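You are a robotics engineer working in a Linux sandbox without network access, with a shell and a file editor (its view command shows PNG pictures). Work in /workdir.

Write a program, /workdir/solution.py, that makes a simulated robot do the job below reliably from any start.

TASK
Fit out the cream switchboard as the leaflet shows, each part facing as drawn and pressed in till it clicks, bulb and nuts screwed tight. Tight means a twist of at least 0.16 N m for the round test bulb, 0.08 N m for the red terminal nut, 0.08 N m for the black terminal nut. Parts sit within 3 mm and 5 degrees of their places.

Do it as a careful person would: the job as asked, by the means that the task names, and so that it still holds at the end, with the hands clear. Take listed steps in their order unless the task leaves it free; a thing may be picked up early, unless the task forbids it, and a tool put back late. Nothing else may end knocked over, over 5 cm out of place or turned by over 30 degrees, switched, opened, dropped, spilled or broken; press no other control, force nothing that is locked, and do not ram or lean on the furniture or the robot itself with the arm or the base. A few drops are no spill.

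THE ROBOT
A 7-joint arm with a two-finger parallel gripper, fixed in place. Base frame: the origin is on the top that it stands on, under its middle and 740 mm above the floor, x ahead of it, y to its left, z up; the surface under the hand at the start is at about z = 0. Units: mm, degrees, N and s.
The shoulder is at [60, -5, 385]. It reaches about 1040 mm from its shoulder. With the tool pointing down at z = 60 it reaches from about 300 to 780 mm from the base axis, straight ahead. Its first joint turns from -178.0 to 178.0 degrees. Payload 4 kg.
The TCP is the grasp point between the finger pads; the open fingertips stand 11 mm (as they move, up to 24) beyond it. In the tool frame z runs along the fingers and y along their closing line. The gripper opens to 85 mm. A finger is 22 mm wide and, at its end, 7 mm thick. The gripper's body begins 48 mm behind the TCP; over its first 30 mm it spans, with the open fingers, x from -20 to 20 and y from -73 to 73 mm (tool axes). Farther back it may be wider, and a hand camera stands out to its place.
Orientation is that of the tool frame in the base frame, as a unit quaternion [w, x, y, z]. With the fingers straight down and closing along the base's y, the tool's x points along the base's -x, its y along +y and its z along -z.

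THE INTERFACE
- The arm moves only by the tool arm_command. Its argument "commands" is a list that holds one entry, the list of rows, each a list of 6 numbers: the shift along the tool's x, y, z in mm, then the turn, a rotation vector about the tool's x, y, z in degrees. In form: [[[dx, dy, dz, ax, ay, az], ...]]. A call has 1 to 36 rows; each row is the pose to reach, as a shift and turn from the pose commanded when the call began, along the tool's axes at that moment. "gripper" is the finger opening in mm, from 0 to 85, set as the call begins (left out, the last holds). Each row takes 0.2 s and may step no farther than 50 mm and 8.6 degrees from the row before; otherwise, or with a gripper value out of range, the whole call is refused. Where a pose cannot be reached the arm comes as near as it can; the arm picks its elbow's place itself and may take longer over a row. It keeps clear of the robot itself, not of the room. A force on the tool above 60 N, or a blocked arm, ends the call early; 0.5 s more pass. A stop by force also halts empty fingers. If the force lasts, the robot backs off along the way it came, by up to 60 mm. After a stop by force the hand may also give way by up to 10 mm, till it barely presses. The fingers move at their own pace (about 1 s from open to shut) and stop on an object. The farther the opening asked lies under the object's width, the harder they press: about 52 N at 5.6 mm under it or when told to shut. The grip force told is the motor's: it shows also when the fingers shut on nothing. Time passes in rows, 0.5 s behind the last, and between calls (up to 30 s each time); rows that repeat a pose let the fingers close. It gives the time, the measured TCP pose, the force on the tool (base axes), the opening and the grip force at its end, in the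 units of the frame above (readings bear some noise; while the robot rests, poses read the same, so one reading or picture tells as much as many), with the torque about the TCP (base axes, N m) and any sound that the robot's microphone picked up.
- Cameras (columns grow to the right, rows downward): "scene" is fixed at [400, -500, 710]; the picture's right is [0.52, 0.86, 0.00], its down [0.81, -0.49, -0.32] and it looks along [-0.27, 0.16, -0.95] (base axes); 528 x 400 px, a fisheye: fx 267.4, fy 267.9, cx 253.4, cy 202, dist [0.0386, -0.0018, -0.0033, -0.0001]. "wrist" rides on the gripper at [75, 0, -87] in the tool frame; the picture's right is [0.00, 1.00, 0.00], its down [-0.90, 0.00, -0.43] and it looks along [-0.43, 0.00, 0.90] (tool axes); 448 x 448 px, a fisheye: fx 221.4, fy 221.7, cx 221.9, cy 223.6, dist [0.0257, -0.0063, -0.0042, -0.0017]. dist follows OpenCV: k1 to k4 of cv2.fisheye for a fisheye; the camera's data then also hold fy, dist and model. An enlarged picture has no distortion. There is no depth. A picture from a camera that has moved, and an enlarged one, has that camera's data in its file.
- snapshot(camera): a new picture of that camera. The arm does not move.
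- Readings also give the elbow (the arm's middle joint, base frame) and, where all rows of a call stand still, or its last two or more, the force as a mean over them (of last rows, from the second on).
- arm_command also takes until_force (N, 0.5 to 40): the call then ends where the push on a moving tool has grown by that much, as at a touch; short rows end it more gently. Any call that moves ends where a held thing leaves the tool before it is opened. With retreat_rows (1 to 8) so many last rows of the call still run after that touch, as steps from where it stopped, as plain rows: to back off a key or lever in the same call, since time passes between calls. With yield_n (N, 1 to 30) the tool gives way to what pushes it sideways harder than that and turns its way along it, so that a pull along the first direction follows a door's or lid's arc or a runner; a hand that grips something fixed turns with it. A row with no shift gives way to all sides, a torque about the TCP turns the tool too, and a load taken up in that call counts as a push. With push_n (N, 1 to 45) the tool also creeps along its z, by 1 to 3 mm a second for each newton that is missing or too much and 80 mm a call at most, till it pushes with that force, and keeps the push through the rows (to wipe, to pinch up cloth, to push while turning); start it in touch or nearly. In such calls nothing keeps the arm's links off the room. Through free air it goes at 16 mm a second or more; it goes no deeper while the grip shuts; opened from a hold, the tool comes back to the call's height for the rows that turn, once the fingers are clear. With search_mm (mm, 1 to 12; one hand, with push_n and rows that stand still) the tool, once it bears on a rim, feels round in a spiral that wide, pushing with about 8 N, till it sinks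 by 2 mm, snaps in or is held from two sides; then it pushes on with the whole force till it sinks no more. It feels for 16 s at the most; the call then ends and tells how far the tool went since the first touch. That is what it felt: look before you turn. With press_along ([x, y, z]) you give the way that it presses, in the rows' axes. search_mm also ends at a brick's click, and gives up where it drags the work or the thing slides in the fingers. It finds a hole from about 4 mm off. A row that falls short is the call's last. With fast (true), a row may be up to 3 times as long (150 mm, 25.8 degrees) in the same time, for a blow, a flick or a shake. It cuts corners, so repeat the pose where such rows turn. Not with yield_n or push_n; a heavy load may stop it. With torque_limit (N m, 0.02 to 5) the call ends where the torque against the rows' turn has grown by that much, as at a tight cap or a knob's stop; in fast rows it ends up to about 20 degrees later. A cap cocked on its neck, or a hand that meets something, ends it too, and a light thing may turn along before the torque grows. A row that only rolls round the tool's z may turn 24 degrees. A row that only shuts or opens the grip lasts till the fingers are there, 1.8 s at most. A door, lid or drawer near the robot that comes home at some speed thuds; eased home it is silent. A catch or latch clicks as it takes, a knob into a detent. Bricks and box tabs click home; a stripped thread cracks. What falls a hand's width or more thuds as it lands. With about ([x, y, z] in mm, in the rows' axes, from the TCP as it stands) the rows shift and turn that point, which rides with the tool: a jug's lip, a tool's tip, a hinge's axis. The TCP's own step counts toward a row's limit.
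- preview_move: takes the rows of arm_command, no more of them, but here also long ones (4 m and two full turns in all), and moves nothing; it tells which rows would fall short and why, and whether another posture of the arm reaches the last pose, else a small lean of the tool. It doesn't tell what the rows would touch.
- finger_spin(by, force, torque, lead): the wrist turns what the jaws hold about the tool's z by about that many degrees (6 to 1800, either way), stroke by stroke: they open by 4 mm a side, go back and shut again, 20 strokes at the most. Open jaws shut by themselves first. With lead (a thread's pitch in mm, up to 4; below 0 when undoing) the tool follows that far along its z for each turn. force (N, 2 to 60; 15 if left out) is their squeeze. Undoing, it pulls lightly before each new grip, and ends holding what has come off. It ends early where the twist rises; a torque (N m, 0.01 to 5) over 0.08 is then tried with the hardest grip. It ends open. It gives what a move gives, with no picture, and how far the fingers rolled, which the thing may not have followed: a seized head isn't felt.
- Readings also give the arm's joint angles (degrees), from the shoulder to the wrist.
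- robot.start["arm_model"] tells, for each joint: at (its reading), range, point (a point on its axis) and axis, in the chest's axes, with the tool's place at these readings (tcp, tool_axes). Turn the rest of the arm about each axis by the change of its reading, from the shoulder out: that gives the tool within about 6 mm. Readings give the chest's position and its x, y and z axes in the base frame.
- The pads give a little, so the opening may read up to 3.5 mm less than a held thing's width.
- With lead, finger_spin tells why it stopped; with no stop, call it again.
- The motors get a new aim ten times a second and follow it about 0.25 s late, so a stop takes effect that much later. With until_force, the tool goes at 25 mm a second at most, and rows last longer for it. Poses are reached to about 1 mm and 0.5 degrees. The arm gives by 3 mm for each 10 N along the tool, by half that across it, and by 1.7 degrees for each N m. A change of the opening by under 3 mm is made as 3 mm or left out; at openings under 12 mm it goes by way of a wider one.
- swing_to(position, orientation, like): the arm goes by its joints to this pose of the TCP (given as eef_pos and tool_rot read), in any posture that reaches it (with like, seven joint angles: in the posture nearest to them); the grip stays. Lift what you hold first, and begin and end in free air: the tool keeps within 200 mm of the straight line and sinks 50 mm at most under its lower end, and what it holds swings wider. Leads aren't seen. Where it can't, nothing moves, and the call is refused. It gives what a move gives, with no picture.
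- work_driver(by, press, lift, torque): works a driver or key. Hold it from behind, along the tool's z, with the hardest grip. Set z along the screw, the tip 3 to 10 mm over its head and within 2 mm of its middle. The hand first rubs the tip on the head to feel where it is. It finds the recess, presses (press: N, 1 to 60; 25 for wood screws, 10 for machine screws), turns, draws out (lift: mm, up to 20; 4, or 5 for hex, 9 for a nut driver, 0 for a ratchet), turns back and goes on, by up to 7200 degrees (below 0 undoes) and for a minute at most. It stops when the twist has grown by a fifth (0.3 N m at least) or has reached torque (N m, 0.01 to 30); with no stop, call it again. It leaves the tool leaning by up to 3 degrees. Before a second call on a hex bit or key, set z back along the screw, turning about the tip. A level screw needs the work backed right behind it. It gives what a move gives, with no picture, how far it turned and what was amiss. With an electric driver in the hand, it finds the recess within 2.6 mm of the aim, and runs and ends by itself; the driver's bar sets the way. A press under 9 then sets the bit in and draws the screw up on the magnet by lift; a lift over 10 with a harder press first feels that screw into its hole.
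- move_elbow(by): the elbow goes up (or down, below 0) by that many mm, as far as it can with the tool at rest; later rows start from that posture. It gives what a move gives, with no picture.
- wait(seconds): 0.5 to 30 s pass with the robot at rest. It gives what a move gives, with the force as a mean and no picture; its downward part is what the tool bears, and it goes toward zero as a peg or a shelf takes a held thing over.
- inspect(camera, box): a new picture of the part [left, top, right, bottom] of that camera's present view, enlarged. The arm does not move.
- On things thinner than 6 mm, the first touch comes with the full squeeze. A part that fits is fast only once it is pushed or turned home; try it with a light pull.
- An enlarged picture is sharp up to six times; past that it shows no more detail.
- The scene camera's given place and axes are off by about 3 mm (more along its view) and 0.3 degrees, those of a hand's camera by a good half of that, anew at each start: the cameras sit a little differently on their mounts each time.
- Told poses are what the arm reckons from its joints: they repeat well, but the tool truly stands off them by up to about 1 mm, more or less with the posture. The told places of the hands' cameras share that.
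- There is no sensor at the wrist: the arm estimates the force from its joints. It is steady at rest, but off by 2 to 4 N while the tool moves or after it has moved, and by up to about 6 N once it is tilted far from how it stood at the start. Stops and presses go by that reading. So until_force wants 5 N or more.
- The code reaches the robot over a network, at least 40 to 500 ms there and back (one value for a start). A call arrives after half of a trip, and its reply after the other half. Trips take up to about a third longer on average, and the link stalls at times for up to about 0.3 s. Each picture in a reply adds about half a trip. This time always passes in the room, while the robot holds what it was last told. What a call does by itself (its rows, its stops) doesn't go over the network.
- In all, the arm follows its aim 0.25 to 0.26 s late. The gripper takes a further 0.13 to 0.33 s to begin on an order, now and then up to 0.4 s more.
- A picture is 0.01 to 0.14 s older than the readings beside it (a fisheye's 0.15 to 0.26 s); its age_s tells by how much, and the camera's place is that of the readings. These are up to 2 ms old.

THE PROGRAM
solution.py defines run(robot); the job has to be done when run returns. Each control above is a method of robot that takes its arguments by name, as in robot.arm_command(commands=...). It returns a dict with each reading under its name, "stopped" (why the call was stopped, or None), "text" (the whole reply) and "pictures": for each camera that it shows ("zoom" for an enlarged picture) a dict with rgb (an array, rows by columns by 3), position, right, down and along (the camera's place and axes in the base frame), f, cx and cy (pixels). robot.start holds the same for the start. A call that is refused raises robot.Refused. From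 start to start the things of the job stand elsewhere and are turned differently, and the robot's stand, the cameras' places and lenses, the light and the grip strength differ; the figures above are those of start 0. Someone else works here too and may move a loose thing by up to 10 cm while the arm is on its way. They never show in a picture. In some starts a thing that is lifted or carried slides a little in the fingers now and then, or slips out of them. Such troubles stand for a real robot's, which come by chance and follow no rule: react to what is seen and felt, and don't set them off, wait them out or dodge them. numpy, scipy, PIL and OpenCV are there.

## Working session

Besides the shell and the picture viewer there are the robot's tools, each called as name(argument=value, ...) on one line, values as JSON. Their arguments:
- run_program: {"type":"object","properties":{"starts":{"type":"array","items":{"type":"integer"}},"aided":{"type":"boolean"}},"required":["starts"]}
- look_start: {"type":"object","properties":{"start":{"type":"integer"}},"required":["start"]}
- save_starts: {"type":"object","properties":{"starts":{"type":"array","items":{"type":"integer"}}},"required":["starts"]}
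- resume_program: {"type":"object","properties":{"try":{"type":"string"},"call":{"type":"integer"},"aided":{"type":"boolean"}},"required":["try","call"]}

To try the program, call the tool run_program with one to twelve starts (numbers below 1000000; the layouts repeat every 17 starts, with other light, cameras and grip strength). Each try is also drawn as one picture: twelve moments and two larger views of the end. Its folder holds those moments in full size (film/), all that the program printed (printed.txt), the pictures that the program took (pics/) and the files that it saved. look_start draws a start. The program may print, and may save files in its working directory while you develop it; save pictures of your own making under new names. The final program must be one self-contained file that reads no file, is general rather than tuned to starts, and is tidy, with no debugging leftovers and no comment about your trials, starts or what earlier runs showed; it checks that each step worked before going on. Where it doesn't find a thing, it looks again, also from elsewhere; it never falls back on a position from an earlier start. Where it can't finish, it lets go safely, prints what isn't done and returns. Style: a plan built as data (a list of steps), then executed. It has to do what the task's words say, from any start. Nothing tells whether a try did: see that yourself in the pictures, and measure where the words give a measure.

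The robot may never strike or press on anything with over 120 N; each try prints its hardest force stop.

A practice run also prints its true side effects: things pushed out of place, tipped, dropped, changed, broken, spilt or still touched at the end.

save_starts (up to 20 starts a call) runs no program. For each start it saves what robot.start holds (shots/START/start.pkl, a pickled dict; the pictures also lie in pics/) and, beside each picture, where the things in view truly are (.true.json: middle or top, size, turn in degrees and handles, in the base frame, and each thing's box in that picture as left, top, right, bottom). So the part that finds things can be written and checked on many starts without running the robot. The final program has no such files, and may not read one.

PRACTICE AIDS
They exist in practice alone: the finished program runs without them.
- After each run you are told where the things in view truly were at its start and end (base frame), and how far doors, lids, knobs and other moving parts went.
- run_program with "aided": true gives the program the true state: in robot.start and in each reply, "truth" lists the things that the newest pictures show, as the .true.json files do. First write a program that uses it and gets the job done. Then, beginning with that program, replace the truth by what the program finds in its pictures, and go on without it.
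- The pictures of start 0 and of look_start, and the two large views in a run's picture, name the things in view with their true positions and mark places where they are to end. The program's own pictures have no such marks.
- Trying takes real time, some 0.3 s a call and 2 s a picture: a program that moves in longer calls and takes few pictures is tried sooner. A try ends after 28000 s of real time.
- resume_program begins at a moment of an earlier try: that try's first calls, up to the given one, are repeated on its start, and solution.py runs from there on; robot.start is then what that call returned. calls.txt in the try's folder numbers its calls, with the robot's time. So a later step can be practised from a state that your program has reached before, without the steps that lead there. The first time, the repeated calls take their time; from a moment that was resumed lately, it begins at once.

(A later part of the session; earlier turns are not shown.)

run_program(starts=[4,5,6,7,8,9], aided=true)

```text
start 4: the program ran to its end; ended at 3459 s after 1761 calls; force stops 0; side effects: none; picture: runs/030_start4/film.png
truly, at the start (base frame, mm): red terminal middle [69.0, 618.0, 10.0], turned 52.0 degrees; black terminal middle [502.0, 620.0, 10.0], turned -92.0 degrees; bulb holder middle [204.0, 435.0, 22.0], turned -109.0 degrees; white socket middle [409.0, 196.0, 15.0], turned -20.0 degrees; black socket middle [286.0, -331.0, 15.0], turned 67.0 degrees; fan regulator middle [468.0, -41.0, 19.0], turned -3.0 degrees; main switch middle [258.0, 682.0, 16.0], turned -179.0 degrees; fuse base middle [65.0, 412.0, 14.0], turned 91.0 degrees; pilot lamp middle [112.0, 542.0, 12.0], turned -111.0 degrees; piano switch middle [162.0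, -29.0, 12.0], turned 31.0 degrees; piano switch middle [394.0, 48.0, 12.0], turned -128.0 degrees; piano switch middle [250.0, -201.0, 12.0], turned 61.0 degrees; piano switch middle [399.0, -108.0, 12.0], turned 14.0 degrees; fuse carrier middle [419.0, 275.0, 10.0], turned 79.0 degrees; regulator knob middle [215.0, -121.0, 9.0], turned 129.0 degrees; red terminal nut middle [270.0, -1.0, 10.0], turned 146.0 degrees
truly, at the end (base frame, mm): red terminal middle [336.0, 335.0, 49.0], turned -90.0 degrees; black terminal middle [286.0, 335.0, 49.0], turned -90.0 degrees; bulb holder middle [310.0, 272.0, 53.0], turned -90.0 degrees; white socket middle [310.0, 206.0, 46.0], turned -90.0 degrees; black socket middle [310.0, 142.0, 46.0], turned -90.0 degrees; fan regulator middle [468.0, -41.0, 19.0], turned -3.0 degrees; main switch middle [216.0, 322.0, 47.0], turned -90.0 degrees; fuse base middle [216.0, 271.0, 45.0], turned 90.0 degrees; pilot lamp middle [216.0, 227.0, 48.0], turned -90.0 degrees; piano switch middle [216.0, 73.0, 47.0], turned -90.0 degrees; piano switch middle [395.0, 51.0, 12.0], turned -126.0 degrees; piano switch middle [216.0, 111.0, 47.0], turned -90.0 degrees; piano switch middle [216.0, 149.0, 47.0], turned -90.0 degrees; fuse carrier middle [216.0, 271.0, 63.0], turned -90.0 degrees; regulator knob middle [215.0, -121.0, 9.0], turned 129.0 degrees; red terminal nut middle [336.0, 335.0, 65.0], turned -128.0 degrees
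#127 fan regulator: it is not where it was seen
#145 fan regulator: it is not where it was seen
#163 fan regulator: it is not where it was seen
#180 fan regulator: it is not where it was seen
#198 fan regulator: it is not where it was seen
#216 fan regulator: it is not where it was seen
#234 fan regulator: it is not where it was seen
#252 fan regulator: it is not where it was seen
#270 fan regulator: it is not where it was seen
#288 fan regulator: it is not where it was seen
#305 fan regulator: it is not where it was seen
#323 fan regulator: it is not where it was seen
#341 fan regulator: it is not where it was seen
#358 fan regulator: it is not where it was seen
#376 fan regulator: it is not where it was seen
#394 fan regulator: it is not where it was seen
#542 black terminal: swing_to was refused (it found no way there; nothing moved)
#547 Putting a part down: swing_to was refused (it found no way there; nothing moved)
#652 fan regulator: it is not where it was seen
#672 fan regulator: it is not where it was seen
#692 fan regulator: it is not where it was seen
#712 fan regulator: it is not where it was seen
#733 fan regulator: it is not where it was seen
#753 fan regulator: it is not where it was seen
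#774 fan regulator: it is not where it was seen
#793 fan regulator: it is not where it was seen
#814 fan regulator: it is not where it was seen
#833 fan regulator: it is not where it was seen
#854 fan regulator: it is not where it was seen
#875 fan regulator: it is not where it was seen
#895 fan regulator: it is not where it was seen
#915 fan regulator: it is not where it was seen
#935 fan regulator: it is not where it was seen
#955 fan regulator: it is not where it was seen
#1197 piano switch: the hand has no room to take it
#1212 piano switch: the hand has no room to take it
#1347 piano switch: the hand has no room to take it
#1363 piano switch: the hand has no room to take it
#1592 red nut: a swing was stopped (the held thing left the tool; the commanded pose is now the measured one)
#1761 Not done: fan regulator, piano switch, regulator knob

start 5: the program ran to its end; ended at 3535 s after 2223 calls; force stops 0; side effects: none; picture: runs/030_start5/film.png
truly, at the start (base frame, mm): red terminal middle [115.0, 432.0, 10.0], turned -148.0 degrees; black terminal middle [387.0, 219.0, 10.0], turned 26.0 degrees; bulb holder middle [49.0, 284.0, 22.0], turned -14.0 degrees; white socket middle [402.0, 3.0, 15.0], turned 13.0 degrees; black socket middle [324.0, -83.0, 15.0], turned 86.0 degrees; fan regulator middle [350.0, -210.0, 19.0], turned 80.0 degrees; main switch middle [275.0, 383.0, 16.0], turned 83.0 degrees; fuse base middle [262.0, 482.0, 14.0], turned 26.0 degrees; pilot lamp middle [523.0, 406.0, 12.0], turned -47.0 degrees; piano switch middle [446.0, -213.0, 12.0], turned -163.0 degrees; piano switch middle [168.0, -129.0, 12.0], turned -162.0 degrees; piano switch middle [317.0, -299.0, 12.0], turned 82.0 degrees; piano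 switch middle [186.0, -298.0, 12.0], turned 159.0 degrees; fuse carrier middle [488.0, 542.0, 10.0], turned 131.0 degrees; regulator knob middle [244.0, -109.0, 9.0], turned 144.0 degrees; red terminal nut middle [459.0, 136.0, 10.0], turned -11.0 degrees
truly, at the end (base frame, mm): red terminal middle [336.0, 285.0, 49.0], turned -90.0 degrees; black terminal middle [286.0, 285.0, 49.0], turned -90.0 degrees; bulb holder middle [310.0, 222.0, 53.0], turned 0.0 degrees; white socket middle [310.0, 156.0, 46.0], turned -90.0 degrees; black socket middle [310.0, 92.0, 46.0], turned -90.0 degrees; fan regulator middle [350.0, -210.0, 19.0], turned 80.0 degrees; main switch middle [216.0, 272.0, 47.0], turned -90.0 degrees; fuse base middle [216.0, 221.0, 45.0], turned 90.0 degrees; pilot lamp middle [216.0, 177.0, 48.0], turned -90.0 degrees; piano switch middle [216.0, 23.0, 47.0], turned -90.0 degrees; piano switch middle [216.0, 99.0, 47.0], turned -91.0 degrees; piano switch middle [216.0, 137.0, 47.0], turned -90.0 degrees; piano switch middle [216.0, 61.0, 47.0], turned -90.0 degrees; fuse carrier middle [216.0, 221.0, 63.0], turned -90.0 degrees; regulator knob middle [244.0, -109.0, 9.0], turned 144.0 degrees; red terminal nut middle [336.0, 285.0, 65.0], turned -8.0 degrees
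#123 census: missing ['red terminal', 'test bulb'] extra []
#130 fan regulator: it is not where it was seen
#152 fan regulator: it is not where it was seen
#174 fan regulator: it is not where it was seen
#196 fan regulator: it is not where it was seen
#218 fan regulator: it is not where it was seen
#240 fan regulator: it is not where it was seen
#262 fan regulator: it is not where it was seen
#284 fan regulator: it is not where it was seen
#306 fan regulator: it is not where it was seen
#328 fan regulator: it is not where it was seen
#350 fan regulator: it is not where it was seen
#372 fan regulator: it is not where it was seen
#394 fan regulator: it is not where it was seen
#416 fan regulator: it is not where it was seen
#439 fan regulator: it is not where it was seen
#461 fan regulator: it is not where it was seen
#548 bulb holder: swing_to was refused (it found no way there; nothing moved)
#1147 fan regulator: it is not where it was seen
#1168 fan regulator: it is not where it was seen
#1190 fan regulator: it is not where it was seen
#1212 fan regulator: it is not where it was seen
#1233 fan regulator: it is not where it was seen
#1254 fan regulator: it is not where it was seen
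#1275 fan regulator: it is not where it was seen
#1296 fan regulator: it is not where it was seen
#1317 fan regulator: it is not where it was seen
#1338 fan regulator: it is not where it was seen
#1359 fan regulator: it is not where it was seen
#1380 fan regulator: it is not where it was seen
#1401 fan regulator: it is not where it was seen
#1422 fan regulator: it is not where it was seen
#1443 fan regulator: it is not where it was seen
#1465 fan regulator: it is not where it was seen
#2223 Not done: fan regulator, regulator knob

start 6: the simulator could not run this start; take another

start 7: the program ran to its end; ended at 2606 s after 1318 calls; force stops 0; side effects: none; picture: runs/030_start7/film.png
truly, at the start (base frame, mm): red terminal middle [501.0, 420.0, 10.0], turned -117.0 degrees; black terminal middle [127.0, 276.0, 10.0], turned 109.0 degrees; bulb holder middle [392.0, 305.0, 22.0], turned 92.0 degrees; white socket middle [553.0, -125.0, 15.0], turned -9.0 degrees; black socket middle [254.0, -178.0, 15.0], turned 39.0 degrees; fan regulator middle [253.0, -75.0, 19.0], turned -101.0 degrees; main switch middle [216.0, 571.0, 16.0], turned -3.0 degrees; fuse base middle [72.0, 470.0, 14.0], turned 8.0 degrees; pilot lamp middle [289.0, 377.0, 12.0], turned -174.0 degrees; piano switch middle [418.0, 90.0, 12.0], turned 68.0 degrees; piano switch middle [418.0, -55.0, 12.0], turned 56.0 degrees; piano switch middle [69.0, -306.0, 12.0], turned -18.0 degrees; piano switch middle [372.0, -171.0, 12.0], turned -160.0 degrees; fuse carrier middle [242.0, 491.0, 10.0], turned -17.0 degrees; regulator knob middle [405.0, 162.0, 9.0], turned 77.0 degrees; red terminal nut middle [192.0, -284.0, 10.0], turned -85.0 degrees
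truly, at the end (base frame, mm): red terminal middle [336.0, 285.0, 49.0], turned -91.0 degrees; black terminal middle [286.0, 285.0, 49.0], turned -180.0 degrees; bulb holder middle [310.0, 222.0, 53.0], turned 180.0 degrees; white socket middle [310.0, 156.0, 46.0], turned -90.0 degrees; black socket middle [310.0, 92.0, 46.0], turned -90.0 degrees; fan regulator middle [310.0, 28.0, 50.0], turned -90.0 degrees; main switch middle [216.0, 272.0, 47.0], turned -90.0 degrees; fuse base middle [216.0, 221.0, 45.0], turned -90.0 degrees; pilot lamp middle [216.0, 177.0, 48.0], turned -90.0 degrees; piano switch middle [216.0, 99.0, 47.0], turned -90.0 degrees; piano switch middle [216.0, 137.0, 47.0], turned -91.0 degrees; piano switch middle [216.0, 23.0, 47.0], turned -90.0 degrees; piano switch middle [216.0, 61.0, 47.0], turned -90.0 degrees; fuse carrier middle [216.0, 221.0, 63.0], turned -90.0 degrees; regulator knob middle [310.0, 28.0, 66.0], turned -90.0 degrees; red terminal nut middle [336.0, 285.0, 65.0], turned 170.0 degrees
#118 census: missing ['fuse base', 'fuse carrier', 'main switch'] extra []
#502 piano switch: the fingers did not shut on it as they should
#1060 fuse carrier: swing_to was refused (it found no way there; nothing moved)
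#1145 night lamp: swing_to was refused (it found no way there; nothing moved)
#1318 The switchboard is fitted out.

start 8: the program ran to its end; ended at 2934 s after 1262 calls; force stops 0; side effects: none; picture: runs/030_start8/film.png
truly, at the start (base frame, mm): red terminal middle [598.0, 184.0, 10.0], turned -122.0 degrees; black terminal middle [649.0, -31.0, 10.0], turned 36.0 degrees; bulb holder middle [448.0, 99.0, 22.0], turned -40.0 degrees; white socket middle [217.0, -383.0, 15.0], turned -35.0 degrees; black socket middle [22.0, -256.0, 15.0], turned -67.0 degrees; fan regulator middle [-75.0, -405.0, 19.0], turned 110.0 degrees; main switch middle [409.0, 192.0, 16.0], turned -44.0 degrees; fuse base middle [746.0, 53.0, 14.0], turned 31.0 degrees; pilot lamp middle [556.0, 227.0, 12.0], turned -80.0 degrees; piano switch middle [137.0, -174.0, 12.0], turned -141.0 degrees; piano switch middle [329.0, -302.0, 12.0], turned -58.0 degrees; piano switch middle [53.0, -158.0, 12.0], turned -42.0 degrees; piano switch middle [168.0, -259.0, 12.0], turned 126.0 degrees; fuse carrier middle [532.0, -100.0, 10.0], turned 45.0 degrees; regulator knob middle [399.0, -229.0, 9.0], turned -144.0 degrees; red terminal nut middle [67.0, -460.0, 10.0], turned -104.0 degrees
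truly, at the end (base frame, mm): red terminal middle [439.0, -36.0, 49.0], turned 135.0 degrees; black terminal middle [404.0, -1.0, 49.0], turned -135.0 degrees; bulb holder middle [376.0, -62.0, 53.0], turned -45.0 degrees; white socket middle [330.0, -109.0, 46.0], turned -135.0 degrees; black socket middle [284.0, -154.0, 46.0], turned -135.0 degrees; fan regulator middle [239.0, -199.0, 50.0], turned -135.0 degrees; main switch middle [345.0, 40.0, 47.0], turned -135.0 degrees; fuse base middle [309.0, 4.0, 45.0], turned -135.0 degrees; pilot lamp middle [278.0, -28.0, 48.0], turned 45.0 degrees; piano switch middle [222.0, -83.0, 48.0], turned -135.0 degrees; piano switch middle [169.0, -136.0, 47.0], turned -135.0 degrees; piano switch middle [53.0, -158.0, 12.0], turned -42.0 degrees; piano switch middle [196.0, -110.0, 47.0], turned -135.0 degrees; fuse carrier middle [309.0, 3.0, 63.0], turned 46.0 degrees; regulator knob middle [239.0, -199.0, 66.0], turned -134.0 degrees; red terminal nut middle [439.0, -36.0, 65.0], turned 16.0 degrees
#236 bulb holder: the fingers did not shut on it as they should
#259 bulb holder: it has slipped in the fingers
#396 red terminal: swing_to was refused (it found no way there; nothing moved)
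#527 piano switch: swing_to was refused (it found no way there; nothing moved)
#592 piano switch: the hand has no room to take it
#699 fingertips piano switch
#700 piano switch: the hand has no room at its seat
#706 fingertips piano switch
#707 piano switch: the hand has no room at its seat
#713 fingertips piano switch
#714 piano switch: the hand has no room at its seat
#720 piano switch: the hand has no room to take it
#730 piano switch: the hand has no room to take it
#870 fingertips piano switch
#871 piano switch: the hand has no room at its seat
#877 fingertips piano switch
#878 piano switch: the hand has no room at its seat
#884 fingertips piano switch
#885 piano switch: the hand has no room at its seat
#891 piano switch: the hand has no room to take it
#901 piano switch: the hand has no room to take it
#974 fuse carrier: it has slipped in the fingers
#1262 Not done: piano switch, piano switch

start 9: the program ran to its end; ended at 3640 s after 2466 calls; force stops 0; side effects: tb switch on the floor; picture: runs/030_start9/film.png
truly, at the start (base frame, mm): red terminal middle [438.0, 83.0, 10.0], turned -110.0 degrees; black terminal middle [275.0, 159.0, 10.0], turned -148.0 degrees; bulb holder middle [696.0, -100.0, 22.0], turned -155.0 degrees; white socket middle [327.0, -307.0, 15.0], turned -179.0 degrees; black socket middle [180.0, -317.0, 15.0], turned 97.0 degrees; fan regulator middle [110.0, -433.0, 19.0], turned 179.0 degrees; main switch middle [474.0, 335.0, 16.0], turned 108.0 degrees; fuse base middle [473.0, -91.0, 14.0], turned -123.0 degrees; pilot lamp middle [345.0, 230.0, 12.0], turned -161.0 degrees; piano switch middle [69.0, -150.0, 16.0], turned -145.0 degrees; piano switch middle [61.0, -234.0, 12.0], turned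 -175.0 degrees; piano switch middle [-88.0, -300.0, 12.0], turned 155.0 degrees; piano switch middle [49.0, -365.0, 12.0], turned 56.0 degrees; fuse carrier middle [449.0, -181.0, 10.0], turned 170.0 degrees; regulator knob middle [335.0, -502.0, 9.0], turned 10.0 degrees; red terminal nut middle [426.0, -250.0, 10.0], turned 94.0 degrees
truly, at the end (base frame, mm): red terminal middle [439.0, -36.0, 49.0], turned 136.0 degrees; black terminal middle [404.0, -1.0, 49.0], turned 135.0 degrees; bulb holder middle [376.0, -62.0, 53.0], turned -135.0 degrees; white socket middle [329.0, -109.0, 46.0], turned -135.0 degrees; black socket middle [284.0, -154.0, 46.0], turned -135.0 degrees; fan regulator middle [239.0, -199.0, 50.0], turned -135.0 degrees; main switch middle [345.0, 40.0, 47.0], turned -135.0 degrees; fuse base middle [309.0, 3.0, 45.0], turned -135.0 degrees; pilot lamp middle [278.0, -28.0, 48.0], turned 45.0 degrees; piano switch middle [223.0, -83.0, 47.0], turned -136.0 degrees; piano switch middle [196.0, -110.0, 47.0], turned -135.0 degrees; piano switch middle [169.0, -137.0, 47.0], turned -135.0 degrees; fuse carrier middle [309.0, 3.0, 63.0], turned -135.0 degrees; regulator knob middle [239.0, -199.0, 66.0], turned -136.0 degrees; red terminal nut middle [439.0, -36.0, 65.0], turned 124.0 degrees; black terminal nut middle [404.0, -1.0, 65.0], turned -13.0 degrees
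#113 census: missing ['piano switch', 'piano switch', 'piano switch'] extra []
#357 piano switch: a swing was stopped (the held thing left the tool; the commanded pose is now the measured one)
#875 piano switch: it is nowhere to be seen
#1066 piano switch: it is nowhere to be seen
#1256 piano switch: it is nowhere to be seen
#1447 piano switch: it is nowhere to be seen
#1541 fingertips fuse base
#1709 piano switch: a swing was stopped (the held thing left the tool; the commanded pose is now the measured one)
#1982 piano switch: it is nowhere to be seen
#2160 piano switch: it is nowhere to be seen
#2466 Not done: piano switch
```

```bash
cd /workdir && cat src/c_vision.py
```

```text
# ---------------------------------------------------------------------------------------------------------------------
# Seeing
# ---------------------------------------------------------------------------------------------------------------------

# Paints against the table's: log brightness and its spread, log(red / green), log(blue / yellow), spread of these.
PAINTS = {
    "table": (-0.12, 0.3, 0.0, 0.0, 0.025), "cream": (0.58, 0.3, 0.15, -0.3, 0.04), "wood": (0.28, 0.35, 0.32, -0.57, 0.06),
    "white": (0.7, 0.25, 0.12, -0.17, 0.04), "silver": (0.53, 0.2, 0.09, -0.1, 0.03), "shade": (0.3, 0.3, 0.12, -0.16, 0.04),
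    "grey": (-0.1, 0.3, 0.13, -0.17, 0.035), "black": (-0.4, 0.42, 0.1, -0.1, 0.035), "hole": (-1.4, 0.6, 0.16, -0.24, 0.12),
    "steel": (0.25, 0.5, 0.09, -0.12, 0.06), "brown": (-0.45, 0.4, 0.33, -0.33, 0.06), "brass": (-0.1, 0.55, 0.36, -0.95, 0.09),
    "red": (-0.15, 0.4, 0.95, -0.58, 0.08), "orange": (-0.1, 0.4, 0.68, -1.2, 0.09), "blue": (0.03, 0.3, -0.27, 0.58, 0.07),
    "green": (-0.2, 0.4, -0.6, -0.3, 0.1),
}
CHANNEL = {paint: k for k, paint in enumerate(PAINTS)}
TINTS = np.array([[1 / 3, 1 / 3, 1 / 3], [1, -1, 0], [-0.5, -0.5, 1]])
EDGE_CONTRAST = 6.0
EDGE_WORTH = 6.0
ON_TOP = (10, 10, 0.01, 0.01, 0.01, 20)


def trace(things, eye, rays):
    """For each ray from the eye: the multiple of it at which it meets a thing (inf if never), and the paint there."""
    first, paints = np.full(len(rays), np.inf), np.full(len(rays), "", "U8")
    ways = unit(rays)
    for thing in things:
        low, high = thing.bounds()
        middle = (low + high) / 2 - eye
        near = np.flatnonzero(middle @ middle - (ways @ middle) ** 2 < np.sum((high - low) ** 2) / 4)
        if len(near):
            depth, which = cast(thing.solids, apply(inverse(thing.pose), eye), rays[near] @ thing.pose[:3, :3])
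            nearer = depth < first[near]
            first[near[nearer]] = depth[nearer]
            paints[near[nearer]] = np.array([solid.paint for solid in thing.solids])[which[nearer]]
    return first, paints


def outline(thing, view, others=(), spacing=5.0):
    """Points on the visible outlines of a thing's solids, with their pixels and the outward normals in the picture."""
    eye = apply(inverse(thing.pose), view.eye)
    points, outward, normals, owners = [], [], [], []
    for k, solid in enumerate(thing.solids):
        pixels = view.project(apply(thing.pose, solid.points))
        ring = cv2.convexHull(pixels.astype(np.float32), returnPoints=False)[:, 0]
        sides = pixels[np.roll(ring, -1)] - pixels[ring]
        lengths = np.minimum(np.linalg.norm(sides, axis=1), 3000) + 1e-6
        at = np.arange(spacing / 2, lengths.sum(), spacing)
        side = np.minimum(np.searchsorted(np.cumsum(lengths), at), len(ring) - 1)
        share = 1 - (np.cumsum(lengths)[side] - at) / lengths[side]
        a, b = solid.points[ring[side]], solid.points[np.roll(ring, -1)[side]]
        out = unit(np.cross(b - a, a - eye))
        out *= np.sign(np.sum(out * (a - solid.points.mean(0)), 1))[:, None]
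        points.append(a + share[:, None] * (b - a) + solid.bevel * out)
        outward.append(out)
        normals.append(unit(sides[side][:, ::-1] * (1, -1)))
        owners.append(np.full(len(at), k))
    keep = view.shows(view.project(apply(thing.pose, np.concatenate(points))), 6)
    points, outward, normals, owners = (np.concatenate(rows)[keep] for rows in (points, outward, normals, owners))
    depth, behind = cast(thing.solids, eye, points + 0.3 * outward - eye, owners)
    paints = np.array([solid.paint for solid in thing.solids] + [""])
    keep = ((depth - 1) * np.linalg.norm(points - eye, axis=1) > -1.0) & (paints[behind] != paints[owners])
    points = apply(thing.pose, points)
    for side in (-1.5, 1.5):
        beside = points + side * outward @ thing.pose[:3, :3].T - view.eye
        keep &= (trace(others, view.eye, beside)[0] - 1) * np.linalg.norm(beside, axis=1) > -3
    return points[keep], view.project(points[keep]), normals[keep]


def nearest_edges(view, pixels, normals, reach):
    """For each pixel: how far along its normal the likeliest edge lies (px), and how clear that edge is (0 to 1)."""
    steps = np.arange(-reach - 1.5, reach + 1.6, 0.5)
    along = normals[:, ::-1] * (1, -1)
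    profile = np.mean([sample(view.smooth, (pixels + k * along)[:, None] + steps[:, None] * normals[:, None])
                       for k in (-2, 0, 2)], 0)
    slope, steps = np.linalg.norm(profile[:, 4:] - profile[:, :-4], axis=2), steps[2:-2]
    before, middle, after = slope[:, :-2], slope[:, 1:-1], slope[:, 2:]
    clearness = np.where((middle >= before) & (middle > after), middle ** 2 / (middle ** 2 + EDGE_CONTRAST ** 2), 0)
    best = np.argmax(clearness * middle ** 0.5 * np.exp(-1.4 * (steps[1:-1] / reach) ** 2), 1)
    pick = np.arange(len(pixels)), best
    vertex = 0.25 * (before - after)[pick] / np.minimum((before - 2 * middle + after)[pick], -1e-6)
    return steps[1:-1][best] + np.clip(vertex, -0.5, 0.5), clearness[pick]


def edge_equations(thing, view, others, reach, pivot):
    """Weighted linear equations for a twist of the thing about the pivot, and one of the camera in its own axes."""
    points, pixels, normals = outline(thing, view, others)
    reach = np.clip(reach * view.scale(pivot), 2.5, 30)
    offsets, clearness = nearest_edges(view, pixels, normals, reach)
    local = apply(inverse(view.pose), points)
    pull = np.column_stack([normals, -np.sum(normals * local[:, :2], 1) / local[:, 2]]) * view.f / local[:, 2:]
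    push = pull @ view.pose[:3, :3].T
    rows = np.hstack([push, np.radians(np.cross(points - pivot, push)), -pull, -np.radians(np.cross(local, pull))])
    return rows, offsets, clearness, np.full(len(rows), reach / 3)


def solve(equations, doubts, prior):
    """The robust solution of stacked edge equations for unknowns that are expected at `prior`, give or take `doubts`."""
    rows, offsets, clearness, spread = (np.concatenate(parts) for parts in zip(*equations))
    answer = np.zeros(len(doubts))
    for narrowing in (2, 1.4, 1, 0.7, 0.7, 0.7):
        weights = clearness / (1 + ((offsets - rows @ answer) / (narrowing * spread)) ** 2) ** 2 / (3 * spread) ** 2
        answer = np.linalg.solve(rows.T * weights @ rows + np.diag(doubts ** -2.0), rows.T @ (weights * offsets) + prior / doubts ** 2)
    return answer


def refine(thing, sights, doubts, axes=np.eye(4), reaches=(3, 1.5, 0.8)):
    """The thing moved so that its outlines lie on the edges in the sights (views, each with what may hide it).

    `doubts` are those of its shift and turn along the given axes; `reaches` are how far (mm) edges are sought.
    """
    pivot = thing.middle
    basis = np.kron(np.eye(2), axes[:3, :3])
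    start, twist = thing.pose, np.zeros(6)
    for reach in reaches:
        equations = [edge_equations(thing, view, others, reach, pivot + basis[:3, :3] @ twist[:3]) for view, others in sights]
        twist += solve([(rows[:, :6] @ basis, *rest) for rows, *rest in equations], np.asarray(doubts, float), -twist)
        thing = replace(thing, pose=moved(start, basis @ twist, pivot))
    return thing


def likeness(colours, paint):
    """The log likelihood of colours for a paint; sheen and shade move a colour mostly toward grey or away from it."""
    light, light_spread, *tint, spread = PAINTS[paint]
    strength = np.array(tint) - PAINTS["black"][2:4]
    long_spread = spread + 0.25 * np.linalg.norm(strength) * (paint != "table")
    way = unit(strength + 1e-6)
    lighter, off = (colours[..., 0] - light) / light_spread, colours[..., 1:] - tint
    square = (np.maximum(lighter, -lighter / 2) ** 2
              + (off @ way / long_spread) ** 2 + (off @ (-way[1], way[0]) / spread) ** 2)
    return -3.5 * np.log1p(square / 4) - 0.5 * np.log(light_spread * long_spread * spread)


class Patch:
    """A square of a plane as a view shows it: for each cell the odds of each paint against the bare top behind it."""

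    def __init__(self, view, others, plane, half, cell):
        self.view, self.others, self.centre, self.cell = view, others, plane[:3, 3], cell
        steps = cell * np.arange(-round(half / cell), round(half / cell) + 1)
        self.points = apply(plane, np.stack([*np.meshgrid(steps, steps, indexing="ij"), np.zeros((len(steps),) * 2)], -1))
        self.rays = self.points.reshape(-1, 3) - view.eye
        pixels = view.project(self.points)
        depth, behind = (layer.reshape(pixels.shape[:2]) for layer in trace(others, view.eye, self.rays))
        self.ground = view.eye + np.minimum(depth, 100)[..., None] * (self.points - view.eye)
        tops = {paint: (behind == paint) & (self.ground[..., 2] > height - 1) & (depth > 0.995)
                for paint, height in (("table", 0), ("cream", BOARD_TOP), ("wood", RACK_TOP))}
        self.open = view.shows(pixels) & np.any(list(tops.values()), 0)
        self.open = cv2.erode(self.open.astype(np.uint8), np.ones((int(2 / cell) * 2 + 1,) * 2)) > 0
        self.rgb = sample(cv2.GaussianBlur(view.rgb, (0, 0), max(0.4 * cell * view.scale(self.centre), 1.0)), pixels)
        colours = np.log(self.rgb + 6) @ TINTS.T
        own = sum(tops[paint][..., None] * np.array(PAINTS[paint])[[0, 2, 3]] for paint in ("cream", "wood"))
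        colours -= self.table_colour(colours - own)
        likes = np.array([likeness(colours, paint) for paint in PAINTS])
        bare = sum(top * likes[CHANNEL[paint]] for paint, top in tops.items())
        self.odds = np.tanh((likes - np.maximum(bare, likes.max(0) - 4.5)) / 3) * self.open

    def table_colour(self, colours):
        """The colour of the bluish table in each cell's light."""
        plain = self.open & (colours[..., 2] - colours[..., 1] > 0.07)
        if plain.sum() < 20:
            return np.array([4.5, -0.11, 0.1])
        usual = np.median(colours[plain], 0)
        alike = self.open * np.exp(-0.5 * np.sum(((colours - usual) / (0.5, 0.045, 0.06)) ** 2, -1))
        sums = cv2.GaussianBlur(np.dstack([alike[..., None] * (colours - usual), alike]), (0, 0), 20 / self.cell)
        return usual + sums[..., :3] / (sums[..., 3:] + 0.03) * (0.5, 1, 1)

    def layers(self):
        """What a cell is worth to a stencil: one layer for each paint, then one for each of four edge directions."""
        slopes = np.stack([cv2.Sobel(self.rgb, cv2.CV_32F, 1 - k, k) / 4 for k in (1, 0)], -1)
        edges = []
        for turned in np.radians([0, 45, 90, 135]):
            across, along = (np.sum((slopes @ (np.cos(a), np.sin(a))) ** 2, -1) for a in (turned, turned + np.pi / 2))
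            clear = across / (across + 2 * along + (1.5 * EDGE_CONTRAST) ** 2)
            edges.append((0.5 * clear + 0.5 * cv2.dilate(clear, np.ones((3, 3))) - 0.4) * self.open)
        return np.concatenate([self.odds * self.cell, np.array(edges) * EDGE_WORTH]).astype(np.float32)

    def slide(self, stencil, pose, reach):
        """On a level patch: the best score of the stencil within `reach` of the pose, and the shift that gives it."""
        points = apply(pose, stencil.points)
        rise = (points[:, 2:] - self.centre[2]) / (self.view.eye[2] - points[:, 2:])
        span = round(reach / self.cell)
        cells = np.round((points + (points - self.view.eye) * rise - self.centre)[:, :2] / self.cell).astype(int)
        layers = np.concatenate([stencil.paints, len(PAINTS) + np.round((stencil.normals + heading(pose)) / 45).astype(int) % 4])
        windows = np.lib.stride_tricks.sliding_window_view(self.layers, (2 * span + 1,) * 2, axis=(1, 2))
        scores = windows[(layers, *np.clip(cells + len(self.points) // 2 - span, 0, windows.shape[1] - 1).T)].sum(0)
        way = np.subtract(np.divmod(scores.argmax(), 2 * span + 1), span) * self.cell / (1 + rise.mean())
        return scores.max() * self.cell, shift(*way)


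class Stencil:
    """A thing as a view sees it along some rays: points with their paints, then outline points with their normals."""

    def __init__(self, thing, view, rays, spacing):
        depth, paints = trace([thing], view.eye, rays)
        hit = np.isfinite(depth)
        rim, pixels, normals = outline(thing, view, spacing=spacing * view.scale(thing.pose[:3, 3]))
        flat = view.rays(pixels + normals * 0.1)
        flat = flat / flat[:, 2:] - (rim - view.eye) / (rim - view.eye)[:, 2:]
        self.points = np.concatenate([view.eye + depth[hit, None] * rays[hit], rim])
        self.paints = np.array([CHANNEL[paint] for paint in paints[hit]], int)
        self.normals = np.degrees(np.arctan2(flat[:, 1], flat[:, 0]))


@functools.lru_cache(None)
def stencils(kind, cell):
    """The stencils of a kind's rests as seen from straight above."""
    above = View({"f": 4000.0, "cx": 300.0, "cy": 300.0, "rgb": np.zeros((601, 601, 3))}, shift(z=4000) @ turn(X, 180))
    steps = cell * (np.ceil(kind.radius / cell) + 0.5)
    rays = np.insert(lattice((-steps, -steps), (steps, steps), cell + 1e-6), 2, 0, axis=1) - above.eye
    return [Stencil(Thing(kind.solids, rest), above, rays, cell) for rest in kind.rests]


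def search(patch, kinds, reach, count):
    """The likeliest things of these kinds that rest on a level patch within `reach` of its middle."""
    found = []
    for kind in kinds:
        for rest, stencil in zip(kind.rests, stencils(kind, patch.cell)):
            period = 360 / (kind.folds if abs(rest[2, 2]) > 0.999 else 1)
            yaws = np.linspace(0, period, int(period / min(np.degrees(2.5 * patch.cell / kind.radius), 15)), endpoint=False)
            poses = [shift(*patch.centre) @ turn(Z, yaw) for yaw in yaws]
            scores, shifts = zip(*[patch.slide(stencil, pose, min(reach, 0.75 * kind.radius + 3)) for pose in poses])
            peaks = np.flatnonzero((scores >= np.roll(scores, 1)) & (scores >= np.roll(scores, -1)))
            found += [(scores[k], Thing(kind.solids, shifts[k] @ poses[k] @ rest, kind=kind))
                      for k in sorted(peaks, key=lambda k: -scores[k])[:4]]
    ranked = [thing for _, thing in sorted(found, key=lambda pair: -pair[0])]
    roomy = (thing for thing in ranked if clearance(balls(thing.corners, 0), patch.others) > -3 * patch.cell)
    return list(itertools.islice(roomy, count)) or ranked[:count]


def edge_support(thing, view, others):
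    """The length of the thing's visible outlines (mm), and the share of it on which the picture has an edge."""
    scale = view.scale(thing.pose[:3, 3])
    _, pixels, normals = outline(thing, view, others, 3.0)
    slack = max(0.6 * scale, 1.2)
    offsets, clearness = nearest_edges(view, pixels, normals, 2 * slack)
    return 3.0 * len(pixels) / scale, np.sum(clearness / (1 + (offsets / slack) ** 4)) / max(len(pixels), 1)


@dataclass
class Match:
    """How well a thing explains a patch, in all and on average by its paints and its edges.

    `shown` is the share of it that is in sight, `spill` the share of its surroundings that is not bare.
    """
    thing: Thing
    total: float
    paint: float
    edges: float
    shown: float
    spill: float

    @property
    def good(self):
        return self.shown > 0.45 and self.edges > 0.5 and self.spill < 0.3 and self.thing.merit > 0.8


def judge(patch, thing):
    depth, paints = trace([thing], patch.view.eye, patch.rays)
    hit = np.flatnonzero(np.isfinite(depth) & patch.open.ravel())
    odds = patch.odds.reshape(len(PAINTS), -1)[[CHANNEL[paint] for paint in paints[hit]], hit]
    length, support = edge_support(thing, patch.view, patch.others)
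    total = odds.sum() * patch.cell ** 2 + EDGE_WORTH * length * (support - 0.45)
    paint = odds.sum() / max(len(hit), 1)
    distance = cv2.distanceTransform(np.isinf(depth).reshape(patch.open.shape).astype(np.uint8), cv2.DIST_L2, 3) * patch.cell
    ring = patch.open & (distance > 2.5) & (distance < 6 + patch.cell)
    spill = np.sum(patch.odds.max(0)[ring] > 0.7) / max(ring.sum(), 1)
    shown = len(hit) / max(np.isfinite(depth).sum(), 1)
    return Match(replace(thing, merit=paint + support - spill), total, paint, support, shown, spill)


def best_match(patch, things):
    """The thing that explains a level patch best, once each is slid into place and laid on the edges."""
    matches = []
    for thing in things:
        way = patch.slide(Stencil(thing, patch.view, patch.rays, patch.cell), np.eye(4), 6 * patch.cell)[1]
        thing = replace(thing, pose=way @ thing.pose)
        matches.append(judge(patch, refine(thing, [(patch.view, patch.others)], ON_TOP, reaches=patch.cell * np.array([2, 1.3, 0.8]))))
    return max(matches, key=lambda match: match.total * (1 if match.good else 0.5))


def recognise(view, others, spot, kinds):
    """The part that best explains what rests near the spot."""
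    rough = search(Patch(view, others, shift(*spot), 76, 2.0), kinds, 26, 12)
    patch = Patch(view, others, shift(*spot), 70, 1.0)
    first = best_match(patch, rough).thing
    patch = Patch(view, others, shift(*first.middle[:2], spot[2]), first.kind.radius + 24, 1.0)
    return best_match(patch, [first] + search(patch, [first.kind], 8, 10))


def look_alikes(part):
    """The part as it is thought to lie, and turned about its own axis in the ways that are easily taken for that."""
    kind = part.kind
    upright = abs(part.pose[2, 2]) > 0.9
    count = (24 if len(kind.grips) > 2 else 4) if upright else 2
    return [replace(part, pose=part.pose @ turn(Z, yaw)) for yaw in np.arange(0, 360 / kind.folds, 360 / count)]


def confirm(part, view, others, doubts):
    """The best match for a part that is expected within some mm of its pose."""
    toward = unit(view.eye - part.middle)
    side = unit(np.cross(toward, view.pose[:3, 1]))
    plane = frame(side, np.cross(toward, side), toward, part.middle + part.kind.radius * toward)
    patch = Patch(view, others, plane, part.kind.radius + 12, 0.6)

    def best_of(things, reaches):
        return max((judge(patch, refine(thing, [(view, others)], doubts, reaches=reaches)) for thing in things),
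                   key=lambda match: match.total)

    nudged = [replace(part, pose=shift(*way) @ part.pose) for way in lattice((-4, -4), (4, 4), 4)]
    return best_of(look_alikes(best_of(nudged, (4, 2, 1, 0.6)).thing), (2, 1, 0.6))


def measure_in_hand(part, tool, view, others):
    """The held part laid on its edges, and the share of them found.

    It can only have slid along the pads, and it is taken to have done so only if that explains the picture clearly better.
    """
    def fit(x, z, tilt, doubt):
        start = replace(part, pose=moved(part.pose, np.kron(np.eye(2), tool[:3, :3]) @ (x, 0, z, 0, tilt, 0), part.middle))
        doubts = (doubt, 1.5, doubt, 1, 2 * doubt, 1)
        fitted = refine(start, [(view, others)], doubts, tool, (3.5, 2, 1, 0.6) if doubt > 1 else (2, 1.5, 1, 0.6))
        slid = np.linalg.norm(fitted.corners - part.corners, axis=1).mean()
        support = edge_support(fitted, view, others)[1]
        return support - 0.03 * min(slid, 3) - 0.003 * slid, support, fitted

    found = [fit(0, 0, 0, 0.3), fit(0, 0, 0, 4)]
    if max(entry[0] for entry in found) < 0.8:
        found += [fit(*slide, 4) for slide in itertools.product((0, -5, 5), (0, -5, 5), (0, -10, 10))]
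    return max(found, key=lambda entry: entry[0])[:0:-1]


def measure_in_seat(part, view, others):
    """How far a part stands above the pose at which it is home, and the share of its edges found there."""
    found = []
    for rise in np.arange(0, part.kind.entry, 3.0):
        start = replace(part, pose=shift(z=rise) @ part.pose)
        fitted = refine(start, [(view, others)], (0.4, 0.4, 3, 1, 1, 1), reaches=(1.5, 1, 0.6))
        found.append((edge_support(fitted, view, others)[1], (fitted.pose - part.pose)[2, 3]))
    return max(found)[::-1]
```

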